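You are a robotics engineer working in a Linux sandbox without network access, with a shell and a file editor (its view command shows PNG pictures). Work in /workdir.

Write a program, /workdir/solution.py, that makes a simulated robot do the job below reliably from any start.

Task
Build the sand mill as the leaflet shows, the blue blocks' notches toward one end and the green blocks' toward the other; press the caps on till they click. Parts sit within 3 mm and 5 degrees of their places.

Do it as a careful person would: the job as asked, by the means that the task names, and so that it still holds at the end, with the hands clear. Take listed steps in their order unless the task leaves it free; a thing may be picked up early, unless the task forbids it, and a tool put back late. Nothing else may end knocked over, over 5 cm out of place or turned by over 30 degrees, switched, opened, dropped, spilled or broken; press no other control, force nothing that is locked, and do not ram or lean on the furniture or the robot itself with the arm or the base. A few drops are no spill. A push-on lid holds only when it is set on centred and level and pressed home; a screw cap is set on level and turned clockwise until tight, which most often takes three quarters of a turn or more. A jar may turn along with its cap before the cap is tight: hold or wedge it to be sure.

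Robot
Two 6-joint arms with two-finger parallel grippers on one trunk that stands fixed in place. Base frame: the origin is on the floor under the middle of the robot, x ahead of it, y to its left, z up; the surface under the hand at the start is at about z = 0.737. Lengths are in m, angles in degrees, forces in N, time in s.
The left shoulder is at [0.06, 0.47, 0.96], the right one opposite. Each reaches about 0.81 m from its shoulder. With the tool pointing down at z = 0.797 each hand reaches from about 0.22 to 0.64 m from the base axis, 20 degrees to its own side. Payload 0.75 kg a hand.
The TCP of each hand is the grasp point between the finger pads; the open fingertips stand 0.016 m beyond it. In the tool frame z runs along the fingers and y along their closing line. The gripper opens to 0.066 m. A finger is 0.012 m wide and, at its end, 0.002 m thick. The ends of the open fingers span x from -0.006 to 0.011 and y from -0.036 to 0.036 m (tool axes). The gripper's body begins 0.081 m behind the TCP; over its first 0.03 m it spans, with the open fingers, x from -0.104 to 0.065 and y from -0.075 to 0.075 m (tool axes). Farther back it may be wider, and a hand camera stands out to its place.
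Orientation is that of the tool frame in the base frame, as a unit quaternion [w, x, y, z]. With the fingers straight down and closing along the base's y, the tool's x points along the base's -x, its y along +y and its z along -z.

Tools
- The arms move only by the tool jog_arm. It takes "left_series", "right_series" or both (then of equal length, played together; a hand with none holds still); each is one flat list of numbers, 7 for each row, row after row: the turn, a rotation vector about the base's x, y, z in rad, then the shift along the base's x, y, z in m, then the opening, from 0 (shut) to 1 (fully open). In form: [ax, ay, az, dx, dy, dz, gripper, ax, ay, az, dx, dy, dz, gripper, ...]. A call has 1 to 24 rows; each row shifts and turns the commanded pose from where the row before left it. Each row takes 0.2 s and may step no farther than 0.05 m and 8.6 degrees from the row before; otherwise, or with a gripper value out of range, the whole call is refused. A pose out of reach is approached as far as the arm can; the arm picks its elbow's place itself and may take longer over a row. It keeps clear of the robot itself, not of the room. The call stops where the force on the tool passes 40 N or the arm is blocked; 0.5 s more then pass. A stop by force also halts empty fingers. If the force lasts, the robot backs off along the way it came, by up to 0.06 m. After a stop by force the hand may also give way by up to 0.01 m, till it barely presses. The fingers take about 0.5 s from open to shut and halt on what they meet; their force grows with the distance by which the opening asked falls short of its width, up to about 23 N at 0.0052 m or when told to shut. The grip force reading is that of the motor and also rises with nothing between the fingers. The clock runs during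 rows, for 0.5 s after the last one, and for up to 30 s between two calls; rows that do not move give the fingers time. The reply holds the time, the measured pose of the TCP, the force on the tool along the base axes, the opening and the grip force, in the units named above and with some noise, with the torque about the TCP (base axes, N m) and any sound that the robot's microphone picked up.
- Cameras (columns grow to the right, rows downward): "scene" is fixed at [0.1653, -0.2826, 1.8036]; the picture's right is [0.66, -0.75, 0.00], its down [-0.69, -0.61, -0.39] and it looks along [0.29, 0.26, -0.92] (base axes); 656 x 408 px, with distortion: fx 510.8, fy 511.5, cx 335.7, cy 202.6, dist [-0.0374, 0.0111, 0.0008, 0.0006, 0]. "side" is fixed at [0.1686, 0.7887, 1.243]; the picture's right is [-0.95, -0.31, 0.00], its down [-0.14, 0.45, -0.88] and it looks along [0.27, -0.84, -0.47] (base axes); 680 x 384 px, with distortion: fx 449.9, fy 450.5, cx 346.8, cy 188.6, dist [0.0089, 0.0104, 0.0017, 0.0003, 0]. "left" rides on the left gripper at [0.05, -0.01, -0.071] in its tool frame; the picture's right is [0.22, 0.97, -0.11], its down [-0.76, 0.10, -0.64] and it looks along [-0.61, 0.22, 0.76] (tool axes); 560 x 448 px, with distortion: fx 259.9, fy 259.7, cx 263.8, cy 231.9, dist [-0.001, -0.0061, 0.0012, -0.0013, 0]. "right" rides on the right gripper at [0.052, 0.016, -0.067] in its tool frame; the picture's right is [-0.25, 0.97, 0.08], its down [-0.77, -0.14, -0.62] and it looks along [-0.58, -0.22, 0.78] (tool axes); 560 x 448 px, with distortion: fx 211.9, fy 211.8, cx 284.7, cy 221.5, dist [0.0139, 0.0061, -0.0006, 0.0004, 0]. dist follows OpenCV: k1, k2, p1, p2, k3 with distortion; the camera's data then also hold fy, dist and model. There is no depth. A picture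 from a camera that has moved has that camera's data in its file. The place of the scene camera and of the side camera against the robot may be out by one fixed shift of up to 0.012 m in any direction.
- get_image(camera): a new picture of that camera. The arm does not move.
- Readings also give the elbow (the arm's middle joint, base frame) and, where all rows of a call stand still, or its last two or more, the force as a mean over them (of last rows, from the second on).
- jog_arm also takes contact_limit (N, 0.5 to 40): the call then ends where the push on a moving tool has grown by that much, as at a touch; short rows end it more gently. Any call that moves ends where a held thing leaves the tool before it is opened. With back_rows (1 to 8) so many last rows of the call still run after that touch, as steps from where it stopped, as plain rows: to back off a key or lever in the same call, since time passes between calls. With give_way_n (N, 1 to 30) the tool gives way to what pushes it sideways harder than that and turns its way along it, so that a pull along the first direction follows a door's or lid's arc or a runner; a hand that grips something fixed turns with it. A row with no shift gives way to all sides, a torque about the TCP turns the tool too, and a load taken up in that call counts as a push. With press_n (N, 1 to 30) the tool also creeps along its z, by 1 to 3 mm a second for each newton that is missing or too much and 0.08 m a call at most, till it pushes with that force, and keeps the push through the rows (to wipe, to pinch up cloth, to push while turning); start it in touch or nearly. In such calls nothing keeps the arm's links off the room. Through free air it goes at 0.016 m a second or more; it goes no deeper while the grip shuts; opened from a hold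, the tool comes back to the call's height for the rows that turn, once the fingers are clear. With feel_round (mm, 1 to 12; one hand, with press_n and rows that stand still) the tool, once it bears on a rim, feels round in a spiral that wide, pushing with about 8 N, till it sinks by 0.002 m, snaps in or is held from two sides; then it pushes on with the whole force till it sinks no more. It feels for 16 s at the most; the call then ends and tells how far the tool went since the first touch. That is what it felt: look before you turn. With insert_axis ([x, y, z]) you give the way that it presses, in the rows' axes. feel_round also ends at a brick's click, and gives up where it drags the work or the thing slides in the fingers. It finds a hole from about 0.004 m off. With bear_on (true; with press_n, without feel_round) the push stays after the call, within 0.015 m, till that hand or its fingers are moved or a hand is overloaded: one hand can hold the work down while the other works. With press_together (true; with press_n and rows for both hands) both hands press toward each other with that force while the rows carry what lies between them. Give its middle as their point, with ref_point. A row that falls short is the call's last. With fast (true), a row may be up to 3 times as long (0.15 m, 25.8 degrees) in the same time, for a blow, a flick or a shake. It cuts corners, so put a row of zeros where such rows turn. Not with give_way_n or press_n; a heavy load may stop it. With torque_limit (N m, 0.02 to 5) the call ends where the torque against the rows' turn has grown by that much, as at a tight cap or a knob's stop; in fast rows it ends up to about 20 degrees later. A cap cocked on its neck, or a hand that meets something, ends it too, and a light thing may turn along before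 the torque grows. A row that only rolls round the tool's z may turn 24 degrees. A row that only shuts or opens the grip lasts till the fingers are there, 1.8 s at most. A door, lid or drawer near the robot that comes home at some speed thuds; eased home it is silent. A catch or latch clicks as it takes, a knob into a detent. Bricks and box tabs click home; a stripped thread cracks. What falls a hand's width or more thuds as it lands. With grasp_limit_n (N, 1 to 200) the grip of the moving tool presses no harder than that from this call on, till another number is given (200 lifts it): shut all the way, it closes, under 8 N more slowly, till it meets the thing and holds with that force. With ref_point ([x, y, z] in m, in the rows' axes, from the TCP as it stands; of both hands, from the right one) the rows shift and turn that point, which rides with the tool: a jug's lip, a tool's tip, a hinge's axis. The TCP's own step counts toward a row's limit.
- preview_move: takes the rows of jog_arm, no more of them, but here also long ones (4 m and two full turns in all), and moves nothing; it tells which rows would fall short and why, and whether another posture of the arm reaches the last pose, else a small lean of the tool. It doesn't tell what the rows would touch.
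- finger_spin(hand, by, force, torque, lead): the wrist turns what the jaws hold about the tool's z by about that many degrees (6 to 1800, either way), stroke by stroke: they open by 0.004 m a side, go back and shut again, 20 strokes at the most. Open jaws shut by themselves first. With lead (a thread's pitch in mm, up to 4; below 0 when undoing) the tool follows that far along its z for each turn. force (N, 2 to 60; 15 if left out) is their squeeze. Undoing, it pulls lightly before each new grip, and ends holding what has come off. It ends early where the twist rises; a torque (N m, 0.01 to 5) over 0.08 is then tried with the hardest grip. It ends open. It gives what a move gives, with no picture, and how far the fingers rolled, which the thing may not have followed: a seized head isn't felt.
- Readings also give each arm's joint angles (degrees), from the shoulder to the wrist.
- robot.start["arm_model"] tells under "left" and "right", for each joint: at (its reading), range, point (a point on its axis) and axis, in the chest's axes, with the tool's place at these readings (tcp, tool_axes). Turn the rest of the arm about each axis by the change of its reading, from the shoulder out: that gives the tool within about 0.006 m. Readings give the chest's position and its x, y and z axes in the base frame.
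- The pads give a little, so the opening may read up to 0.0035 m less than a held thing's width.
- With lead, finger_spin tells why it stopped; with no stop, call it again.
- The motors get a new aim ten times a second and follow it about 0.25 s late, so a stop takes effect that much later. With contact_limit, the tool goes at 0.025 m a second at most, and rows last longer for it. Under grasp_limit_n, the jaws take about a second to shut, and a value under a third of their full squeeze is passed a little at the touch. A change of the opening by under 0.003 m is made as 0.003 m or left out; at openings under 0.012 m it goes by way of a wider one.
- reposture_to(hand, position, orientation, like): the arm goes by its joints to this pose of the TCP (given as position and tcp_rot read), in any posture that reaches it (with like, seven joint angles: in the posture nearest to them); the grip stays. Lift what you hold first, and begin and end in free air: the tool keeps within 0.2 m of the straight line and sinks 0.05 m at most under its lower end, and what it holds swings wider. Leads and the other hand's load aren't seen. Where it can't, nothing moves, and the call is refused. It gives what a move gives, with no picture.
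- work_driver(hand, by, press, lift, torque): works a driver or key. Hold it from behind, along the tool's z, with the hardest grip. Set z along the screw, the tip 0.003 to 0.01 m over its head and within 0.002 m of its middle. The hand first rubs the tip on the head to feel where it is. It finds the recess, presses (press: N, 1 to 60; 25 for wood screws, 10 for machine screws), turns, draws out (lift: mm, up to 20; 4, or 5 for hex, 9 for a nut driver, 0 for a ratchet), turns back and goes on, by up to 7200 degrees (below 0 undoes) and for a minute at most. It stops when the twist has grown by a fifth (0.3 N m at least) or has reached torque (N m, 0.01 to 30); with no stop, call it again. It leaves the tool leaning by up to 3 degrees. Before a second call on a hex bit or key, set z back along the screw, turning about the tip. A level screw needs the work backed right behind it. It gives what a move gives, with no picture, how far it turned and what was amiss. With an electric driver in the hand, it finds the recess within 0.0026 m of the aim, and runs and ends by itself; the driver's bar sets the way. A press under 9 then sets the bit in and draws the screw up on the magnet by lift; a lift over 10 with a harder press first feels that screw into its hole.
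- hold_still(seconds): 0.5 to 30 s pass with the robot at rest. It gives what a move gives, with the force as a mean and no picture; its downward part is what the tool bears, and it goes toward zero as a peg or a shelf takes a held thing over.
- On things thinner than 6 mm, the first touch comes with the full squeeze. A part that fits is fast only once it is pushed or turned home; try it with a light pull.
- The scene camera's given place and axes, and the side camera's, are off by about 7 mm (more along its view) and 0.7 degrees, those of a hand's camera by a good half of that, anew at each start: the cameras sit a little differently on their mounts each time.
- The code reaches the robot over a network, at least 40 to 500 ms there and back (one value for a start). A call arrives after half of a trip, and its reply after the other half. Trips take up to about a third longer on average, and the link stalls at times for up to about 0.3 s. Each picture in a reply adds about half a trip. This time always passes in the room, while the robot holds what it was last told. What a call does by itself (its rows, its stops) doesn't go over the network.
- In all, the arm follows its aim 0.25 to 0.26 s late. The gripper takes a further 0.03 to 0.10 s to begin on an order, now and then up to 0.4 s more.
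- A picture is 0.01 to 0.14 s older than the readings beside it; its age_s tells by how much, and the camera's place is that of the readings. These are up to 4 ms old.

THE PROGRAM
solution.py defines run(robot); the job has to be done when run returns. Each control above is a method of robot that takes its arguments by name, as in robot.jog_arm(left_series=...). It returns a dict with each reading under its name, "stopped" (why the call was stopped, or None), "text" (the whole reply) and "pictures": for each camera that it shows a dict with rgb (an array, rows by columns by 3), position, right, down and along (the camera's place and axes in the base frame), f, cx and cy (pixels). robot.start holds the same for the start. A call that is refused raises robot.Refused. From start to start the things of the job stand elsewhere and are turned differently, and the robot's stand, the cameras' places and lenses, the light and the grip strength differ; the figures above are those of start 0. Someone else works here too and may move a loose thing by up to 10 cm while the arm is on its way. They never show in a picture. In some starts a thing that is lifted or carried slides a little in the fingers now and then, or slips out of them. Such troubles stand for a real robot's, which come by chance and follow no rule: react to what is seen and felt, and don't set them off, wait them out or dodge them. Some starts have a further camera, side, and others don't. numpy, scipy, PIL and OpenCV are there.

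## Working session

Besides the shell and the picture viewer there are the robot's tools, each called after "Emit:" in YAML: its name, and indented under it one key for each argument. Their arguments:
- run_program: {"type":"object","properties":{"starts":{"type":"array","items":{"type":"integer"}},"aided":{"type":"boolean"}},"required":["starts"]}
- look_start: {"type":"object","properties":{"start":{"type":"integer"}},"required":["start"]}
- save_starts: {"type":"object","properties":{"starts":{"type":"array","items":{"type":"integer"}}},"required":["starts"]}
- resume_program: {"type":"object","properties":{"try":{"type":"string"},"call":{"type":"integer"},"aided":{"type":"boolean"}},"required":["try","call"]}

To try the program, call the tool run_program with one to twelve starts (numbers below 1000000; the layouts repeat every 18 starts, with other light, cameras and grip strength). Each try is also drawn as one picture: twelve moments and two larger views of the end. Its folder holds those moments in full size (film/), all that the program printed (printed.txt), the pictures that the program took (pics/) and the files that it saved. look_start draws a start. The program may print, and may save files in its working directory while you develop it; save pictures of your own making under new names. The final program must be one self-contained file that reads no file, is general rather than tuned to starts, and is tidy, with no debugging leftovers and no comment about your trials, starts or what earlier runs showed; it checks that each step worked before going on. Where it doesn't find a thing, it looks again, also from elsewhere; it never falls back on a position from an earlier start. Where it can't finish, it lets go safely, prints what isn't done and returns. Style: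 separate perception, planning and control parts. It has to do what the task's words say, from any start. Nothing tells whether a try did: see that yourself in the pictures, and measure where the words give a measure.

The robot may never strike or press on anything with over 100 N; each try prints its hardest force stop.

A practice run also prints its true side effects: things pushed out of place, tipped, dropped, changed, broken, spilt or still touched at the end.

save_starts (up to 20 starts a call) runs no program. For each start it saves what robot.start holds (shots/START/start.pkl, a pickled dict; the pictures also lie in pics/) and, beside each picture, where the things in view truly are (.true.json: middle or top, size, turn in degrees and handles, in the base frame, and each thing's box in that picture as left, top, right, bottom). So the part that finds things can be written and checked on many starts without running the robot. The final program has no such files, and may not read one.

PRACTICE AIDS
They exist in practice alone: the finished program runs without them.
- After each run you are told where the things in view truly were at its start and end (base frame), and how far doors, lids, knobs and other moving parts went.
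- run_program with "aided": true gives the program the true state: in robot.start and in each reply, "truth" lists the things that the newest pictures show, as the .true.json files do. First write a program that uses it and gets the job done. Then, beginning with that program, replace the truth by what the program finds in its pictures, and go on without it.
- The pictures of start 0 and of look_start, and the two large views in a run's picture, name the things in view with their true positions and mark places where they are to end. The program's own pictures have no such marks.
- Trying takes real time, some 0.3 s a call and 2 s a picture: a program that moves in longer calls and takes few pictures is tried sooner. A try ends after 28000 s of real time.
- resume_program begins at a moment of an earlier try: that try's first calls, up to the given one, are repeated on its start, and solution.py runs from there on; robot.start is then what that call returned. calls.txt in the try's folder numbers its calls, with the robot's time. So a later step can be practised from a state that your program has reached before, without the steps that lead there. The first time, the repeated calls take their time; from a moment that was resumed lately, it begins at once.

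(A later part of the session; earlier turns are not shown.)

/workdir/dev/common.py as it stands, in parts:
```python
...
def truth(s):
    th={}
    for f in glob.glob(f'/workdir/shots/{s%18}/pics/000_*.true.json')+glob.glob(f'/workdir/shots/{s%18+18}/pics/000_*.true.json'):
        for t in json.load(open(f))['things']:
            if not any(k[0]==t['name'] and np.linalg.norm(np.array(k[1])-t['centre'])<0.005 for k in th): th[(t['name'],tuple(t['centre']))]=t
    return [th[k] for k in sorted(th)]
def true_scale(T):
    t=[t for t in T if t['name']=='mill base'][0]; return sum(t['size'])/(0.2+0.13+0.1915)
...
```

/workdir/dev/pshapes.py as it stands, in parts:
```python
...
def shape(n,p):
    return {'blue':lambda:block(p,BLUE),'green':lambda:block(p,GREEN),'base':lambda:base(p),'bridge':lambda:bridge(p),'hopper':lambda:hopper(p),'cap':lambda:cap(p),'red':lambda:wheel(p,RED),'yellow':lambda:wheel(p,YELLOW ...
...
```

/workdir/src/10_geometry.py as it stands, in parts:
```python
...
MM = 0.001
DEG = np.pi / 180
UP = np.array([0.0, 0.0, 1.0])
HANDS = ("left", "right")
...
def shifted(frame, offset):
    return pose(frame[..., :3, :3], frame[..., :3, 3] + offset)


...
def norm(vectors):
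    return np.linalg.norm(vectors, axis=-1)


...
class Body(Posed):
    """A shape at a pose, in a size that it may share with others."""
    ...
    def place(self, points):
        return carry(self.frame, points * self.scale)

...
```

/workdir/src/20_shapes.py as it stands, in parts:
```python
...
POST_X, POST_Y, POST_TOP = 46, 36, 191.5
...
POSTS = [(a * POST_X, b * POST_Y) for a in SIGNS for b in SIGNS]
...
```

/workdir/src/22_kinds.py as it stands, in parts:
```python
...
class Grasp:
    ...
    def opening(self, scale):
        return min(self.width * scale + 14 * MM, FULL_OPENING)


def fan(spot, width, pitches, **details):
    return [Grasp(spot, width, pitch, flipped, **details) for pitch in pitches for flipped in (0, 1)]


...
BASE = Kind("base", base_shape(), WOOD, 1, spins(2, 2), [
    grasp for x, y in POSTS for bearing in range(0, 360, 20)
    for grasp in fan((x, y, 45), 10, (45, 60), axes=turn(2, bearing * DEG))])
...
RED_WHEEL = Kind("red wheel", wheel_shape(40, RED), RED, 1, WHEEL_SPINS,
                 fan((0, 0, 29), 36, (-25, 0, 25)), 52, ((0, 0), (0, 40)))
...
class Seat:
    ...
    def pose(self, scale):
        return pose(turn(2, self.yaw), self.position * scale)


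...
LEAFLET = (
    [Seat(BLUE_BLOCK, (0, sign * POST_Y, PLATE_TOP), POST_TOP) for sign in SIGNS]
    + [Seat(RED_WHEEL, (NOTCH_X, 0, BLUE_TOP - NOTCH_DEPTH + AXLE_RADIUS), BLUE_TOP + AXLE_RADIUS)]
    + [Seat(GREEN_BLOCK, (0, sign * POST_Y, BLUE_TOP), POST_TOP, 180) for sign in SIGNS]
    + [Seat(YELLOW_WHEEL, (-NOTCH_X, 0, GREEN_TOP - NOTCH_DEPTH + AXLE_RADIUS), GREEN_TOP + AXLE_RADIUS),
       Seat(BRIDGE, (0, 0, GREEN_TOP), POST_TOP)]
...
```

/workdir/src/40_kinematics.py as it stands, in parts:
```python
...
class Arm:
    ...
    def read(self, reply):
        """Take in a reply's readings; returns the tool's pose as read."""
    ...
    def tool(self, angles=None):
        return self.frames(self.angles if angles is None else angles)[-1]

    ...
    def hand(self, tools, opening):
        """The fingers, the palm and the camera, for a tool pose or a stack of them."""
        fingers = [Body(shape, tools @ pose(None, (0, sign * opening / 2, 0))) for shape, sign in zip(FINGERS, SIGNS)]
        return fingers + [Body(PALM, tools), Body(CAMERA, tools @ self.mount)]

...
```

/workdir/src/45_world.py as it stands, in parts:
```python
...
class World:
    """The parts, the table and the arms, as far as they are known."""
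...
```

```bash
cd /workdir && cat src/45_world.py; for f in dev/exp_survey.py dev/hooks.py dev/build.py dev/t_plan.py dev/tw.py dev/ed.py dev/par.sh dev/common.py dev/load.py dev/svy.py dev/t_survey.py dev/mont.py; do echo "#### $f"; cat $f; done
```

```text
# =====================================================================================
# Perception: what is known of the scene, and how pictures bring it up to date
# =====================================================================================

class TableMap:
    """Where the table is free. What was never seen to be table is taken for a steep hill."""

    CELL = 10 * MM
    CORNER = np.array([0.0, -1.0])
    CELLS = (110, 200)
    PLATFORM_FRONT, PLATFORM_TOP = 0.185, 0.84    # of the robot's own stand

    def __init__(self, level, views=(), parts=()):
        self.level = level
        ground = np.dstack([np.moveaxis(np.indices(self.CELLS), 0, -1) * self.CELL + self.CORNER,
                            np.full(self.CELLS, level)])
        free = np.zeros(self.CELLS, bool)
        for view in views:
            free |= view.sample(view.bare_table(), ground) > 0
        for part in parts:
            free |= part.distance(ground) < 25 * MM
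        free = ndimage.binary_opening(ndimage.binary_closing(free, iterations=2), iterations=2)
        patches = ndimage.label(free)[0]
        free = patches == np.bincount(patches[free], minlength=2)[1:].argmax() + 1
        far_things = ndimage.binary_opening(~free & (ground[..., 0] > 0.5), iterations=3)
        free &= ~np.logical_or.accumulate(far_things, 0)
        self.inland = ndimage.distance_transform_edt(free) * self.CELL
        beyond = ndimage.distance_transform_edt(~free) * self.CELL
        tallest = np.interp(ground[..., 0], (0.40, 0.55), (40 * MM, 280 * MM))
        self.heights = np.where(abs(ground[..., 1]) > 0.62, 8 * beyond, np.minimum(2.5 * beyond, tallest))

    def _at(self, grid, points):
        cells = ((points[..., :2] - self.CORNER) / self.CELL + 0.5).astype(int)
        return grid.take(np.ravel_multi_index(np.moveaxis(cells, -1, 0), self.CELLS, mode="clip"))

    def distance(self, points):
        heights = self._at(self.heights, points)
        platform = np.maximum(points[..., 0] - self.PLATFORM_FRONT, points[..., 2] - self.PLATFORM_TOP)
        return np.minimum((points[..., 2] - self.level - heights) * np.where(heights > 0, 0.5, 1.0), platform)

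    def rough_distance(self, points):
        return np.zeros(points.shape[:-1])

    def from_edge(self, points):
        return self._at(self.inland, points)


class World:
    """The parts, the table and the arms, as far as they are known."""

    TABLE_LEVEL = 0.737
    SEARCH_AREA = np.array([(0.14, -0.80), (0.84, 0.66)])
    SEARCH_CELL = 6 * MM

    def __init__(self, start):
        self.arms = [Arm(name, start) for name in HANDS]
        self.size = Numbers(1.0)
        self.level = Numbers(self.TABLE_LEVEL)
        self.parts = []
        self.table = None
        self.fixed_cameras = {name: None for name in start["pictures"] if name not in HANDS}

    @property
    def base(self):
        return self.of_kind(BASE)[0]

    @property
    def scale(self):
        return self.size.values[0]

    def of_kind(self, kind):
        return [part for part in self.parts if part.kind is kind]

    def mill(self):
        return [part for part in self.parts if part.kind is BASE or part.seat is not None]

    def seat_frame(self, seat):
        return self.base.frame @ seat.pose(self.scale)

    def work_space(self, frame=None):
        """The room around the mill in which nothing is put down."""
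        return Body(WORK_SPACE, self.base.frame if frame is None else frame, self.size)

    def other(self, arm):
        return self.arms[arm is self.arms[0]]

    def nearer_arm(self, *parts):
        return self.arms[int(np.mean([part.middle[1] for part in parts]) < -0.1)]

    def carry_loads(self):
        for arm in self.arms:
            if arm.load:
                arm.load.frame = arm.tool() @ arm.hold

    def view(self, camera, picture):
        """A picture as a view from the best known pose of its camera."""
        view = View(picture)
        if self.fixed_cameras.get(camera) is not None:
            view.frame = self.fixed_cameras[camera]
        for arm in self.arms:
            if arm.name == camera:
                view.arm, view.angles, view.frame = arm, arm.angles, arm.tool() @ arm.mount
                view.clear = 1 - view.covered(arm.bodies()[:2], 5)
            else:
                view.robot += arm.bodies()
        return view

    def standing(self, kind, stance, yaws, spots):
        """Poses of a part that stands at these spots of the table."""
        rest = kind.stances[stance]
        spots = np.asarray(spots)[..., :2]
        height = np.full(spots.shape[:-1] + (1,), self.level.values[0] + rest[2, 3] * self.scale)
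        return pose(turn(2, yaws) @ rest[:3, :3], np.concatenate([spots, height], -1))

    def stands(self, part, turns, shifts):
        """The belief that a part stands on the table near where it is now thought to."""
        yaw, spot = heading(part.frame @ inverse(part.kind.stances[part.stance])), part.frame[:3, 3]
        spread = spreads(np.array([0.1, 0.1, turns]), np.array([shifts, shifts, 0.3]))
        return Belief([part, self.level, self.size],
                      lambda: twist_between(part.frame, self.standing(part.kind, part.stance, yaw, spot)) / spread)

    def guesses(self, kind, stance, views, count=5):
        """The poses in which a part would best fill a space of its colour that has bare table around it."""
        if kind in WHEELS and stance == 0:
            for rest, x in itertools.product(self.of_kind(WHEEL_REST), REST_SLOTS):
                yield self.standing(kind, 0, heading(rest.frame), rest.place(np.array([[x * MM, 0, 0]]))[0])
        cell, (low, high) = self.SEARCH_CELL, self.SEARCH_AREA
        skin = carry(kind.stances[stance], kind.coat) * self.scale
        bearings = spins(2, 24)[:, :3, 0]
        ring = skin[(bearings @ skin.T).argmax(1)] * (1, 1, 0) + 20 * MM * bearings
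        yaws = kind.yaws(stance, 10)
        cells = np.append(((high - low) / cell).astype(int), round(skin[:, 2].max() / cell) + 1)
        places = np.moveaxis(np.indices(cells, np.float32), 0, -1) * cell + np.append(low, self.level.values)
        votes, voters, bare = np.zeros(cells, np.float32), 0.5, np.zeros(cells[:2], np.float32)
        for view in views:
            unclaimed = 1 - view.covered([part for part in self.parts if look_alike(part.kind.paint, kind.paint)], 2)
            vote = view.sample((view.paint_map(kind.paint) - 0.6 * view.paint_map(TABLE) + 1) * unclaimed, places)
            votes, voters = votes + vote - (vote > 0), voters + (vote > 0)
            bare = np.maximum(bare, view.sample(view.bare_table(), places[:, :, 0]))
        for part in self.parts:
            bare[part.distance(places[:, :, 0]) < 25 * MM] = 1
        votes = votes / voters
        spots = np.argwhere(ndimage.maximum_filter(votes.max(2), 5) > 0.2)

        def means(grid, points):
            padded = np.pad(grid, ((30, 30), (30, 30), (0, 0)))
            strides = np.array(padded.strides) // padded.itemsize
            offsets = np.round(carry(pose(turn(2, yaws)), points) / cell).astype(int) @ strides
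            return np.array([padded.take(((spots + 30) @ strides[:2])[:, None] + turned).mean(1) for turned in offsets])

        scores = means(votes, skin) * means(bare[..., None].copy(), ring) ** 2
        for _ in range(count):
            if scores.max(initial=0) < 0.03:
                return
            near = norm(spots - spots[scores.max(0).argmax()]) * cell < 0.4 * np.ptp(skin[:, :2], axis=0).max() + cell
            local, scores[:, near] = scores * near, 0
            for _ in yaws[:2]:
                turned, spot = np.unravel_index(local.argmax(), local.shape)
                yield self.standing(kind, stance, yaws[turned], low + spots[spot] * cell)
                local[abs(wrap(yaws - yaws[turned], yaws[-1] + 10 * DEG)) < 25 * DEG] = 0

    def candidates(self, kind, views, stances=(0,), doubt=(0.3, 1.5)):
        """Parts of a kind that the views show and that aren't known yet, with their outlines; the best first."""
        found = []
        for stance in stances:
            for frame in self.guesses(kind, stance, views):
                if any(norm(frame[:3, 3] - part.frame[:3, 3]) > 80 * MM and outlines[0].match() > 0.75 for part, outlines in found):
                    break
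                part = Part(kind, frame, self.size, stance)
                seeing = [copy.copy(view) for view in self.seeing(part, views)[:4]]
                beliefs = [self.stands(part, 15, 15)] + [near_pose(view, view.frame, spreads(*doubt)) for view in seeing]
                outlines = fit([(view, part) for view in seeing], self.parts, beliefs, (10, 7, 4, 2))
                if any(outline.match() > 0.55 and painted(outline.view, part, self.parts) > 0.6 for outline in outlines):
                    found.append((part, outlines))
        return sorted(found, key=lambda each: -sum((outline.confirmed() - 0.4).sum() for outline in each[1]))

    def seeing(self, part, views, share=0.25):
        """The views that show a part's colour where it is, those that show most of it first."""
        places = part.place(part.kind.coat)
        shares = [view.sample(view.paint_map(part.kind.paint), places).mean() for view in views]
        areas = [(view.focal[0] / norm(part.middle - view.frame[:3, 3])) ** 2 for view in views]
        return [views[k] for k in np.argsort(np.multiply(shares, areas))[::-1] if shares[k] > share]

    def discover(self, kind, views, stances=(0,)):
        """Add the parts of a kind that are still missing, as far as the views show them."""
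        while len(self.of_kind(kind)) < kind.count:
            found = [part for part, _ in self.candidates(kind, views, stances)
                     if all(np.mean(other.distance(part.place(part.shape.skin)) < MM) < 0.25 for other in self.parts)]
            if not found:
                return
            self.parts.append(found[0])

    def track(self, views, parts, reaches=(8, 4, 2), doubt=(2, 4)):
        """Fit these parts and the hands to fresh views. Returns how well the best view bears out each part."""
        hands = {arm: Posed(arm.tool()) for arm in self.arms if arm.load in parts or any(view.arm is arm for view in views)}
        beliefs = [near_pose(hand, twisted(hand.frame, -0.3 * arm.slack), spreads(0.35, 1.2)) for arm, hand in hands.items()]
        beliefs += [near_pose(view, view.arm.mount, spreads(0.02, 0.1), hands[view.arm]) if view.arm
                    else near_pose(view, view.frame, spreads(0.05, 0.5)) for view in views]
        holders = {arm.load: arm for arm in hands}
        for part in parts:
            if part in holders:
                loose = spreads(np.array([1.5, 5, 1.5]), np.array([5, 1.5, 5]))
                beliefs.append(near_pose(part, holders[part].hold, loose, hands[holders[part]]))
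            elif part.seat:
                beliefs.append(near_pose(part, part.seat.pose(self.scale), spreads(0.5, 0.6), self.base))
            else:
                beliefs.append(self.stands(part, *doubt))
        outlines = fit([(view, part) for part in parts for view in self.seeing(part, views, 0.03)], self.parts, beliefs, reaches)
        for arm, hand in hands.items():
            arm.slack = twist_between(twisted(arm.tool(), -arm.slack), hand.frame)
            if arm.load in parts:
                arm.hold = inverse(hand.frame) @ arm.load.frame
        return {part: max([outline.match() for outline in outlines if outline.body is part], default=0.0) for part in parts}

    def calibration_beliefs(self, views):
        beliefs = [near_values(self.size, 1.0, 0.06), near_values(self.level, self.TABLE_LEVEL, 10 * MM)]
        beliefs += [near_values(arm.errors, 0.0, arm.ERROR_SPREADS) for arm in self.arms]
        return beliefs + [on_arm(view) if view.arm else near_pose(view, view.frame, spreads(1, 8)) for view in views]

    def register(self, views):
        """Find the base in each view by itself, and from that a first calibration of arms and cameras."""
        sights = {view: found[0] for view in views if (found := self.candidates(BASE, [view], doubt=(4, 15)))}
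        if not all(any(view.arm is arm for view in sights) for arm in self.arms):
            return False
        poses = np.array([part.frame for part, _ in sights.values()])
        apart = norm(poses[:, None, :3, 3] - poses[:, :3, 3]) + 0.2 * abs(wrap(heading(poses)[:, None] - heading(poses), np.pi))
        base = Part(BASE, poses[apart.clip(0, 0.1).sum(1).argmin()], self.size)
        beliefs = self.calibration_beliefs(views) + [self.stands(base, 10, 40)]
        sightings = [sighted(base, view, inverse(outline.view.frame) @ nearest(part.frame @ BASE.symmetries, base.frame))
                     for view, (part, (outline,)) in sights.items()
                     if norm(part.middle - base.middle) < 0.1 and abs(wrap(heading(part.frame) - heading(base.frame), np.pi)) < 15 * DEG]
        while sightings:
            fit([], [], beliefs + sightings, (1, 1))
            worst = max(sightings, key=lambda sighting: norm(sighting.misses()))
            if norm(worst.misses()) < 5:
                break
            sightings.remove(worst)
        self.parts = [base]
        return True

    def calibrate(self, views):
        """Fit the arms' errors, the cameras, the table's level, the kit's size and all parts together."""
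        pairs = [(view, part) for part in self.parts for view in self.seeing(part, views)]
        for reaches in ((5, 3), (2, 2)):
            beliefs = self.calibration_beliefs(views) + [self.stands(part, 10, 20) for part in self.parts]
            pairs = [(outline.view, outline.body) for outline in fit(pairs, self.parts, beliefs, reaches)
                     if outline.match() > 0.4]


def nearest(frames, frame):
    return frames[norm(twist_between(frames, frame)[:, :3]).argmin()]


def on_arm(view):
    """The belief that a hand's camera was where its arm's readings and errors put it."""
    arm = view.arm
    return Belief([view, arm.errors],
                  lambda: twist_between(view.frame, arm.tool(view.angles) @ arm.mount) / spreads(0.2, 0.7))


def sighted(part, view, relative):
    """The belief that a view saw a part at this pose of its own frame, at the part's present size."""
    turned, offset = relative[:3, :3], relative[:3, 3] / part.scale
    spread = spreads(0.5, 1.5) * (1 if view.arm else 3)
    return Belief([part, view, part.size],
                  lambda: twist_between(part.frame, view.frame @ pose(turned, offset * part.scale)) / spread)


def painted(view, part, bodies):
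    """The share of a part's visible surface that has the part's colour in a view."""
    places = part.place(part.kind.coat)
    places = places[view.shows(view.project(places))]
    eye = view.frame[:3, 3]
    _, owner, paint, _ = trace([part] + [body for body in bodies + view.robot if body is not part], eye, unit(places - eye))
    seen = view.sample(view.paint_map(part.kind.paint), places[(owner == 0) & (paint == part.kind.paint)])
    return seen.sum() / (len(seen) + 2)


def notch_evidence(block, views, bodies):
    """Above 0 if the views show the notch where the block's pose has it, below 0 if at the other end."""
    marks = itertools.product((1, -1), (-12, 12, -3, 0, 3), (-5, 0, 5))
    spots = block.place(np.array([(sign * (NOTCH_X + x) * MM, y * MM, block.shape.high[2]) for sign, x, y in marks]))
    evidence = 0.0
    for view in views:
        eye, pixels = view.frame[:3, 3], view.project(spots)
        hidden = trace([body for body in bodies + view.robot if body is not block], eye, unit(spots - eye))[0] < norm(spots - eye)
        if view.shows(pixels).all() and not hidden.any() and unit(eye - spots[0]) @ block.frame[:3, 2] > 0.25:
            light = tint(view.colours(pixels[None]))[..., 2].reshape(2, 5, 3)
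            dents = abs(light[:, 2:] - light[:, :2].mean(1, keepdims=True)).mean((1, 2))
            evidence += (dents[0] - dents[1]) * min(1.0, norm(pixels[0] - pixels[3]) / 20)
    return evidence


def calibrate_mount(arm, shots):
    """Find where a hand's camera truly sits, from pictures of its fingers at several openings."""
    camera = Posed(arm.mount)
    pairs, beliefs = [], [near_pose(camera, arm.mount, spreads(0.25, 4))]
    for picture, opening in shots:
        view = View(picture)
        view.frame = arm.mount
        view.robot = arm.hand(pose(), opening)[:2]
        pairs += [(view, finger) for finger in view.robot]
        beliefs.append(near_pose(view, pose(), spreads(0.01, 0.02), camera))
    outlines = fit(pairs, [], beliefs, (30, 15, 8, 4, 3))
    match = np.mean([outline.match() for outline in outlines])
    if match > 0.5:
        arm.mount = arm.lens.frame = camera.frame
        arm.lens.clear = 1 - arm.lens.covered(arm.hand(pose(), FULL_OPENING)[:2], 5)
    return match > 0.5
#### dev/exp_survey.py

LOOKOUTS = np.array([
    # the camera's x and y, those of what it looks at, its roll; y toward the arm's own side
    (0.27, 0.20, 0.50, 0.02, -35), (0.36, 0.22, 0.42, 0.00, 0), (0.45, 0.26, 0.36, 0.04, 35), (0.33, 0.44, 0.38, 0.22, 0),
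    (0.27, 0.36, 0.45, 0.25, 70), (0.27, 0.57, 0.38, 0.59, 120), (0.36, 0.65, 0.62, 0.42, 140)])
def lookout(arm,k):
    x,y,tx,ty,roll=LOOKOUTS[k]
    return arm.solve(arm.aim_camera(np.array([x,y*arm.side,1.1]),np.array([tx,ty*arm.side,0.76]),roll*DEG*arm.side))
def run(robot):
    arms=[Arm(h,robot.start) for h in HANDS]; D=[Drive(robot,a) for a in arms]
    park=lambda a:np.array([-10*a.side,-20,100,0,85,0])*DEG
    for d in D: d.follow([d.arm.angles-np.array([0,8,0,0,0,0])*DEG,park(d.arm)])
    for c in robot.start['pictures']:
        if c not in HANDS: robot.get_image(camera=c)
    for d in D:
        a=d.arm
        for k in range(7):
            q=lookout(a,k)
            if np.isnan(q).any(): print('skip',k); continue
            d.follow([q],learn=0.2); robot.get_image(camera=a.name)
        for g in(0.044,0.022): d.grip(g); robot.get_image(camera=a.name)
        d.opening=0.066; d.follow([park(a)])
#### dev/hooks.py


# ---- development recorder ----
import pickle as _pk, time as _time, traceback as _tb
class _Rec:
    def __init__(s, robot):
        s.r=robot; s.start=robot.start; s.Refused=robot.Refused; s.log=[]; s.n=0; s.clock=0
    def __getattr__(s, name):
        def call(**kw):
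            try: o=getattr(s.r,name)(**kw)
            except s.Refused as e:
                s.log.append((name,kw,str(e))); print('REFUSED',name,e); raise
            s.n+=1; s.clock=o.get('clock',s.clock)
            k=dict(o)
            if 'pictures' in o: k['pictures']={c:{**p,'rgb':None} for c,p in o['pictures'].items()}
            s.log.append((name,kw,k))
            if name!='get_image':
                odd=[l for l in o['text'].split('\n') if l and not l.startswith(('clock','left_','right_','chest','left joints','right joints','hardest','stops so far'))]
                if odd: print('   ##',s.n,odd)
            return o
        return call
_run=run
def run(robot):
    global REC
    REC=_Rec(robot)
    try: _run(REC)
    except Exception: _tb.print_exc(file=__import__('sys').stdout)
    finally:
        if not globals().get('REPLAY'):
            with open('rec.pkl','wb') as f: _pk.dump((dict(robot.start),REC.log,BUILD),f)
        print('cpu',round(_time.process_time()),'pics',sum(l[0]=='get_image' for l in REC.log))
#### dev/build.py
import sys,glob,time,os
# build.py [final] [extra files...]
a=sys.argv[1:]; s=''.join(open(f).read() for f in sorted(glob.glob('/workdir/src/*.py')))
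if a[:1]!=['final']:
    tag=time.strftime('%d%H%M%S'); s+=''.join(open('/workdir/dev/'+f+'.py').read() for f in a+['hooks'])+f'BUILD="{tag}"\n'
    os.makedirs('/workdir/old/builds',exist_ok=True); open(f'/workdir/old/builds/{tag}.py','w').write(s)
open('/workdir/solution.py','w').write(s); compile(s,'solution.py','exec'); print(len(s.splitlines()),'lines')
#### dev/t_plan.py
exec(open('/workdir/dev/tw.py').read())
s=int(sys.argv[1]); W=true_world(s); t0=time.time(); out=[]
def desc(t): T=t.goal@t.grasp.tool(W.scale); return '%s%s%s(%.1f p%d)'%('' if t.seat else '*',t.part.kind.name[:3],t.arm.name[0].upper(),t.cost,np.arccos(-T[2,2])/DEG)
def do(t,drag=False):
    a=t.arm; o=t.grasp.opening(W.scale); a.opening=o; G=t.grasp.tool(W.scale); f=''
    if plan_path(W,a,t.way_in[0]) is None: f+='!in'
    if not drag:
        t.part.frame=t.part.frame@t.symmetry; a.angles=a.solve(shifted(t.part.frame@G,t.lift*UP)); a.load=t.part; a.hold=inverse(G); a.opening=t.grasp.width
        if plan_path(W,a,a.solve(shifted(t.goal@G,t.rise*UP))) is None: f+='!carry'
    a.load=None; t.part.frame=t.goal; t.part.seat=t.seat; way,_=way_out(a,t.goal@G,o,surroundings(W)); a.angles=way[-1]; a.opening=o
    if plan_path(W,a,a.park) is None: f+='!out'
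    a.angles=a.park; out.append(desc(t)+f)
for k in range(8):
    site,inway=plan_site(W)
    if site is W.base.frame: break
    if inway:
        t=plan_clearing(W,inway[0],[W.work_space(f) for f in slide(W.base.frame,site,4)])
        if t is None: out.append('!clear'); break
        do(t)
    else:
        t=plan_drag(W,site)
        if t is None: out.append('!drag'); break
        do(t,True)
out.append('site %s %d cost %.1f t%d |'%(W.base.frame[:2,3],heading(W.base.frame)/DEG,building_costs(W,W.base.frame[None])[0],time.time()-t0))
for seat in LEAFLET:
    for k in range(3):
        t=plan_fitting(W,seat)
        if t is None: out.append('!FAIL '+seat.kind.name); p=[p for p in W.of_kind(seat.kind) if not p.seat][0]; p.frame=W.seat_frame(seat); p.seat=seat; break
        do(t)
        if t.seat: break
print(s,' '.join(out),'t%d'%(time.time()-t0))
#### dev/tw.py
exec(open('/workdir/dev/load.py').read())
def true_world(s):
    st=pickle.load(open(f'/workdir/shots/{s}/start.pkl','rb')); W=World(st); T=truth(s)
    W.size.values[0]=true_scale(T); W.level.values[0]=true_table(T)
    for t in T:
        if t['name'] in KN:
            k=KN[t['name']]; W.parts.append(Part(k,W.standing(k,0,(t['yaw']+180*(k is GREEN_BLOCK))*DEG,t['centre']),W.size))
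    V=[]
    for s2 in (s%18,s%18+18,s%18+36):
        st2=pickle.load(open(f'/workdir/shots/{s2}/start.pkl','rb')); V+=[View(st2['pictures'][c]) for c in ('scene','side') if c in st2['pictures']]
    W.table=TableMap(W.level.values[0],V,W.parts)
    for a in W.arms: a.angles=a.park
    return W
#### dev/ed.py
import re
def sub(f,a,b,n=1):
    p='/workdir/'+(f if '/' in f else 'src/'+[x for x in __import__('os').listdir('/workdir/src') if x.startswith(f)][0]); s=open(p).read()
    assert s.count(a)>=1 and (n==0 or s.count(a)==n),(f,s.count(a),a); open(p,'w').write(s.replace(a,b))
def redef(f,name,new,cls=None):
    """replace a def/class (by name; optional class) with new text"""
    p='/workdir/src/'+[x for x in __import__('os').listdir('/workdir/src') if x.startswith(f)][0]; s=open(p).read()
    import ast; t=ast.parse(s); pool=t.body if cls is None else [c for c in t.body if getattr(c,'name','')==cls][0].body
    N=[n for n in pool if getattr(n,'name','')==name] or [n for c in t.body if isinstance(c,ast.ClassDef) for n in c.body if getattr(n,'name','')==name]
    assert len(N)==1,(name,len(N)); n=N[0]; L=s.split('\n'); a=min([n.lineno]+[d.lineno for d in n.decorator_list])-1
    if new.strip(): L[a:n.end_lineno]=new.strip('\n').split('\n')
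    else:
        while a and not L[a-1].strip(): a-=1
        del L[a:n.end_lineno]
    open(p,'w').write('\n'.join(L))
#### dev/par.sh
#!/bin/bash
# par.sh script args... : runs script on each arg, two at a time
export OMP_NUM_THREADS=1 OPENBLAS_NUM_THREADS=1; S=$1; shift; rm -f /tmp/par_*; i=100
for a in "$@"; do i=$((i+1)); echo "python3 $S $a > /tmp/par_$i 2>&1"; done | xargs -P 2 -I{} bash -c "{}"; cat /tmp/par_*
#### dev/common.py
import sys,os,json,pickle,glob,time
sys.path.insert(0,'/workdir/dev')
from mont import mont
NAMES={'blue side block':'blue','green side block':'green','mill base':'base','post cap':'cap','mill bridge':'bridge','sand hopper':'hopper','red paddle wheel':'red','yellow paddle wheel':'yellow','wheel rest':'rest'}
def truth(s):
    th={}
    for f in glob.glob(f'/workdir/shots/{s%18}/pics/000_*.true.json')+glob.glob(f'/workdir/shots/{s%18+18}/pics/000_*.true.json'):
        for t in json.load(open(f))['things']:
            if not any(k[0]==t['name'] and np.linalg.norm(np.array(k[1])-t['centre'])<0.005 for k in th): th[(t['name'],tuple(t['centre']))]=t
    return [th[k] for k in sorted(th)]
def true_scale(T):
    t=[t for t in T if t['name']=='mill base'][0]; return sum(t['size'])/(0.2+0.13+0.1915)
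def true_table(T):
    return np.mean([t['centre'][2]-t['size'][2]/2 for t in T if NAMES.get(t['name']) in('blue','green','base','cap','bridge','hopper','rest')])
def true_frame(t,z0):
    n=NAMES[t['name']]; c=list(t['centre'])
    if n not in('red','yellow'): c[2]=z0
    return pose(turn(2,t['yaw']*DEG),c)
def draw(view,outs,k=2,crop=None):
    im=cv2.resize(view.image[:,:,::-1].astype(np.uint8),None,fx=k,fy=k,interpolation=cv2.INTER_CUBIC)
    for o in outs:
        if o.view is not view or not len(o.points): continue
        px=view.project(o.places()); m=o.misses()
        for p,mm,q in zip(px,m,o.quality):
            c=(0,255,0) if abs(mm)<0.5 and q>0.1 else (0,255,255) if abs(mm)<1 and q>0.1 else (0,0,255)
            if abs(p).max()<2000: cv2.circle(im,tuple(int(round(x)) for x in ((p+0.5)*k-0.5)*16),12,c,-1,cv2.LINE_AA,4)
    if crop:
        px=np.vstack([view.project(o.places()) for o in outs if o.view is view]+[np.zeros((0,2))])
        c=(px.min(0)+px.max(0))/2 if len(px) else view.size/2
        x,y=np.clip(c-np.array(crop)/2,0,view.size-crop).astype(int); im=im[y*k:(y+crop[1])*k,x*k:(x+crop[0])*k]
    return im
#### dev/load.py
import sys,os,json,pickle,glob,time
for f in sorted(glob.glob('/workdir/src/*.py'))+['/workdir/dev/common.py']: exec(compile(open(f).read(),f,'exec'))
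np.set_printoptions(precision=2,suppress=True,linewidth=170); U=np.r_[[1/DEG]*3,[1000]*3]
KN={'mill base':BASE,'blue side block':BLUE_BLOCK,'green side block':GREEN_BLOCK,'post cap':CAP,'mill bridge':BRIDGE,'sand hopper':HOPPER,'red paddle wheel':RED_WHEEL,'yellow paddle wheel':YELLOW_WHEEL,'wheel rest':WHEEL_REST}
def record(d):
    start,log,build=pickle.load(open(d+'/rec.pkl','rb'))
    F=sorted((f for f in glob.glob(d+'/pics/*.png') if '/000_' not in f),key=lambda f:int(os.path.basename(f).split('_')[0])); k=0
    for name,kw,o in log:
        if name=='get_image': o['pictures'][kw['camera']]['file']=F[k]; k+=1
    return start,log,build
def pic(p): return {**p,'rgb':cv2.imread(p['file'])[:,:,::-1]}
#### dev/svy.py
exec(open('/workdir/dev/load.py').read())
def survey_views(d):
    start,log,_=record(d); W=World(start); shots=[]
    for name,kw,o in log:
        if name=='get_image': shots.append((kw['camera'],pic(o['pictures'][kw['camera']]),last))
        else: last=o
    for a in W.arms:
        calibrate_mount(a,[(p,o[a.name+'_grip_width']) for c,p,o in shots if c==a.name][-3:])
    V=[]
    for c,p,o in shots:
        for a in W.arms: a.read(o)
        if min(a.opening for a in W.arms)>0.06: V.append(W.view(c,p))
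    return W,V
#### dev/t_survey.py
exec(open('/workdir/dev/load.py').read())
ims=[]
for d in sys.argv[1:]:
    start,log,_=record(d); W=World(start); shots=[]; s=int(d.split('start')[-1]); t0=time.time()
    for name,kw,o in log:
        if name=='get_image': shots.append((kw['camera'],pic(o['pictures'][kw['camera']]),last))
        else: last=o
    for a in W.arms:
        m0=a.mount; r=calibrate_mount(a,[(p,o[a.name+'_grip_width']) for c,p,o in shots if c==a.name][-3:])
    V=[]
    for c,p,o in shots:
        for a in W.arms: a.read(o)
        if min(a.opening for a in W.arms)>0.06: V.append(W.view(c,p))
    t1=time.time(); W.register(V); t2=time.time(); W.calibrate(V)
    for k in KINDS: W.discover(k,V)
    t3=time.time(); W.calibrate(V); t4=time.time()
    T=truth(s); print(s,'t',np.diff([t0,t1,t2,t3,t4]),'scale',round(W.scale,4),round(true_scale(T),4),'z',(W.level.values-true_table(T))*1000,len(W.parts))
    E=[]
    for t in T:
        if t['name'] in KN:
            P=W.of_kind(KN[t['name']]); p=min(P,key=lambda p:norm(p.middle-t['centre'])) if P else None
            if p is None or norm(p.middle-t['centre'])>0.03: print('MISSING',t['name'],t['centre']); continue
            E.append(np.r_[t['centre'][:2],(p.middle-t['centre'])[:2]*1000,0 if p.kind is CAP else wrap(heading(p.frame)/DEG-t['yaw'],180)])
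    E=np.array(E); A=np.vstack([np.c_[np.ones(len(E)),0*E[:,0],-E[:,1],E[:,0]],np.c_[0*E[:,0],np.ones(len(E)),E[:,0],E[:,1]]]); b=np.r_[E[:,2],E[:,3]]; x=np.linalg.lstsq(A,b,rcond=None)[0]
    print('  gauge',x,'max res',abs(A@x-b).max().round(1),'yaw',E[:,4].round(1))
    R=np.array([twist_between(v.arm.tool(v.angles)@v.arm.mount,v.frame)*U for v in V if v.arm]); print('  slack',np.sqrt((R**2).mean(0)))
    tm=TableMap(W.level.values[0],V,W.parts); im=cv2.applyColorMap((tm.heights[::-1,::-1]*900).astype(np.uint8),cv2.COLORMAP_JET); im[tm.inland[::-1,::-1]>0]=255
    for p in W.parts:
        c=((p.place(p.shape.skin)[:,:2]-tm.CORNER)/tm.CELL+.5).astype(int); im[109-c[:,0],199-c[:,1]]=0
    ims.append(im)
mont(ims,1,f'/workdir/out/tm{s}.png',2.5)
#### dev/mont.py
import cv2, numpy as np, sys
def mont(files, cols, out, scale=1.0):
    ims=[cv2.imread(f) if isinstance(f,str) else f for f in files]
    ims=[cv2.resize(i,None,fx=scale,fy=scale,interpolation=cv2.INTER_CUBIC if scale>1 else cv2.INTER_AREA) for i in ims]
    h=max(i.shape[0] for i in ims); w=max(i.shape[1] for i in ims)
    rows=(len(ims)+cols-1)//cols
    M=np.zeros((rows*h,cols*w,3),np.uint8)
    for k,i in enumerate(ims):
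        M[k//cols*h:k//cols*h+i.shape[0],k%cols*w:k%cols*w+i.shape[1]]=i
    cv2.imwrite(out,M)
if __name__=='__main__':
    mont(sys.argv[4:],int(sys.argv[2]),sys.argv[1],float(sys.argv[3]))
```

View /workdir/start0/pics/000_side.png

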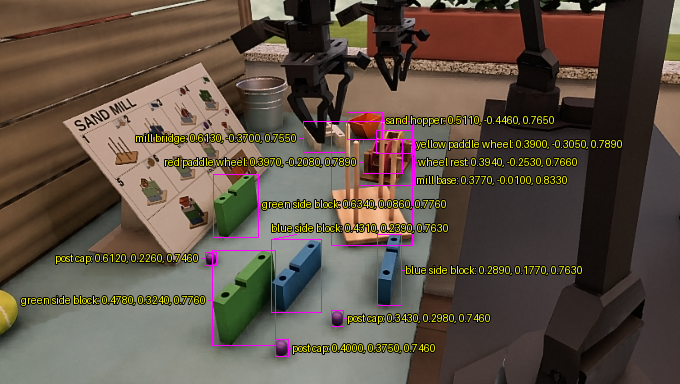

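View /workdir/start0/pics/000_scene.png

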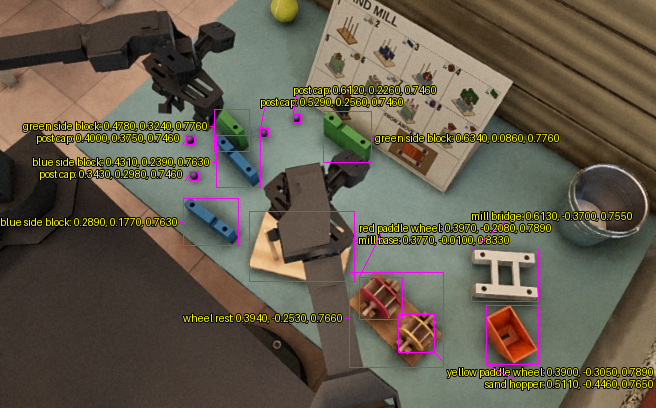

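```bash
cd /workdir && export OMP_NUM_THREADS=1 OPENBLAS_NUM_THREADS=1 && cat > dev/t_red.py <<'E'
exec(open('/workdir/dev/load.py').read())
M={h:[] for h in HANDS}; S=[]
for s in range(18):
    st=pickle.load(open(f'/workdir/shots/{s}/start.pkl','rb')); W=World(st); sc=true_scale(truth(s)); W.size.values[0]=sc
    seat=LEAFLET[2]; mill=[Body(BASE.shape,pose(),W.size)]
    row=[]
    for a in W.arms:
        for r,gap in((29,0),(33,0),(33,7)):
            G=fan((0,0,r),36,range(-40,41,10)); T=np.concatenate([shifted(seat.pose(sc),gap*MM*UP)@RED_WHEEL.symmetries@g.tool(sc) for g in G]); T=T[T[:,2,2]<-0.7]
            posts=np.array(POSTS)*MM*sc
            g=np.full(len(T),1.)
            for b in a.hand(T,G[0].opening(sc)):
                P=b.place(b.shape.skin); d=norm(P[...,None,:2]-posts).min(-1)-5*MM*sc; dz=P[...,2]-POST_TOP*MM*sc
                g=np.minimum(g,np.where(dz>0,np.hypot(d.clip(0),dz),d).min(1))
            k=g.argmax(); row.append('%4.1f(x%3d t%3d c%+d)'%(g[k]/MM,T[k,0,3]/MM,np.arcsin(-T[k,0,2])/DEG,np.sign(T[k,0,0])))
    print(s,round(sc,3),[(a.mount[:3,3]/MM).round() for a in W.arms],*row)
E
python3 dev/t_red.py
```

```text
0 1.012 [array([ 49., -11., -72.]), array([ 52.,  15., -67.])]  9.2(x  9 t -5 c+1)  9.2(x  1 t  0 c+1) 10.1(x  9 t -5 c+1)  6.8(x  3 t  0 c+1)  6.3(x -2 t  0 c-1)  8.1(x  7 t  0 c+1)
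1 0.924 [array([ 49., -18., -69.]), array([ 49.,  10., -71.])]  4.1(x  7 t  0 c+1)  3.8(x  6 t  0 c+1)  4.0(x  0 t -5 c-1)  9.2(x  2 t  0 c+1)  9.4(x  1 t  0 c+1) 10.0(x  4 t -5 c-1)
2 0.94 [array([ 56., -12., -71.]), array([ 47.,  17., -71.])]  8.8(x  2 t  0 c+1)  9.0(x  1 t  0 c+1)  9.3(x  4 t -5 c-1)  4.3(x  7 t  0 c+1)  4.1(x  0 t  4 c+1)  4.3(x  0 t -5 c-1)
3 1.014 [array([ 49., -20., -71.]), array([ 52.,   9., -71.])]  3.5(x  8 t  0 c+1)  3.4(x 15 t -5 c+1)  3.5(x  5 t  5 c+1) 10.0(x  0 t  0 c-1) 10.2(x  9 t -5 c+1) 13.5(x  1 t  0 c+1)
4 0.93 [array([ 53., -16., -70.]), array([ 46.,  16., -71.])]  6.2(x  2 t  0 c+1)  6.1(x  4 t -5 c-1)  7.5(x  0 t  4 c+1)  5.2(x  7 t  0 c+1)  4.9(x  6 t  0 c+1)  5.1(x  0 t -5 c-1)
5 1.012 [array([ 49.,  -9., -72.]), array([ 51.,  17., -72.])]  9.9(x  0 t  0 c-1) 10.1(x  9 t -5 c+1) 12.2(x  1 t  0 c+1)  5.8(x 16 t-10 c+1)  6.1(x 17 t-10 c+1)  7.2(x  7 t  0 c+1)
6 1.035 [array([ 52., -15., -69.]), array([ 50.,  17., -73.])]  8.5(x 10 t -5 c+1)  8.4(x  9 t -5 c+1)  8.8(x  7 t  0 c+1)  5.7(x 17 t -9 c+1)  6.1(x  7 t  0 c+1)  7.0(x  7 t  0 c+1)
7 0.961 [array([ 52.,  -9., -71.]), array([ 49.,  16., -70.])]  8.4(x  2 t  0 c+1) 11.2(x  1 t  0 c+1) 11.9(x  1 t  0 c+1)  5.0(x  7 t  0 c+1)  6.4(x  6 t  0 c+1)  6.4(x  6 t  0 c+1)
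8 0.984 [array([ 50., -18., -71.]), array([ 45.,  14., -69.])]  4.2(x  7 t  0 c+1)  5.4(x  7 t  0 c+1)  5.4(x  7 t  0 c+1)  6.4(x  2 t  0 c+1)  6.8(x  7 t  0 c+1)  7.3(x  7 t  0 c+1)
9 1.06 [array([ 50., -15., -69.]), array([ 53.,  16., -72.])]  7.1(x  3 t  0 c+1)  7.0(x  4 t -5 c-1)  8.2(x  7 t  0 c+1)  8.0(x 17 t-10 c+1)  7.7(x 10 t -5 c+1)  8.2(x  7 t  0 c+1)
10 0.982 [array([ 48., -13., -72.]), array([ 49.,   6., -67.])]  7.8(x  9 t -5 c+1)  7.8(x  9 t -5 c+1)  7.8(x  9 t -5 c+1)  9.0(x  9 t -5 c+1) 10.8(x  1 t  0 c+1) 12.7(x  1 t  0 c+1)
11 1.035 [array([ 52., -11., -70.]), array([ 50.,   9., -73.])] 11.1(x  0 t  0 c-1) 10.7(x  9 t -5 c+1) 12.1(x  1 t  0 c+1) 11.1(x  0 t  0 c-1) 10.7(x  9 t -5 c+1) 12.5(x  1 t  0 c+1)
12 1.062 [array([ 54., -11., -68.]), array([ 52.,   7., -72.])] 11.4(x  0 t  0 c-1) 11.5(x 10 t -5 c+1) 12.8(x  2 t  0 c+1) 11.4(x  0 t  0 c-1) 11.5(x 10 t -5 c+1) 12.8(x  2 t  0 c+1)
13 0.984 [array([ 44., -14., -67.]), array([ 50.,  17., -72.])]  5.1(x  2 t  0 c+1)  6.2(x  7 t  0 c+1)  6.2(x  0 t  4 c+1)  5.0(x  2 t  0 c+1)  6.2(x  7 t  0 c+1)  6.2(x  7 t  0 c+1)
14 1.045 [array([ 53., -19., -72.]), array([ 55.,  10., -69.])]  5.4(x 15 t -5 c+1)  5.6(x  7 t  0 c+1)  5.6(x  7 t  0 c+1) 11.6(x  0 t  0 c-1) 11.0(x  9 t -5 c+1) 13.2(x  1 t  0 c+1)
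15 0.924 [array([ 56., -15., -71.]), array([ 57.,  14., -73.])]  6.1(x  2 t  0 c+1)  6.0(x  4 t -5 c-1)  7.5(x  0 t  4 c+1)  8.2(x  2 t  0 c+1)  7.9(x  4 t -5 c-1)  8.1(x  4 t -5 c-1)
16 0.94 [array([ 51., -19., -70.]), array([ 46.,  14., -70.])]  4.0(x  7 t  0 c+1)  3.8(x  6 t  0 c+1)  3.9(x  0 t -5 c-1)  5.7(x  2 t  0 c+1)  6.1(x  6 t  0 c+1)  6.7(x  0 t  4 c+1)
17 0.934 [array([ 51., -15., -69.]), array([ 47.,  11., -70.])]  5.3(x  7 t  0 c+1)  5.9(x  6 t  0 c+1)  6.0(x  0 t -5 c-1)  8.5(x  2 t  0 c+1)  8.4(x -1 t  0 c-1)  8.4(x -1 t  0 c-1)
```

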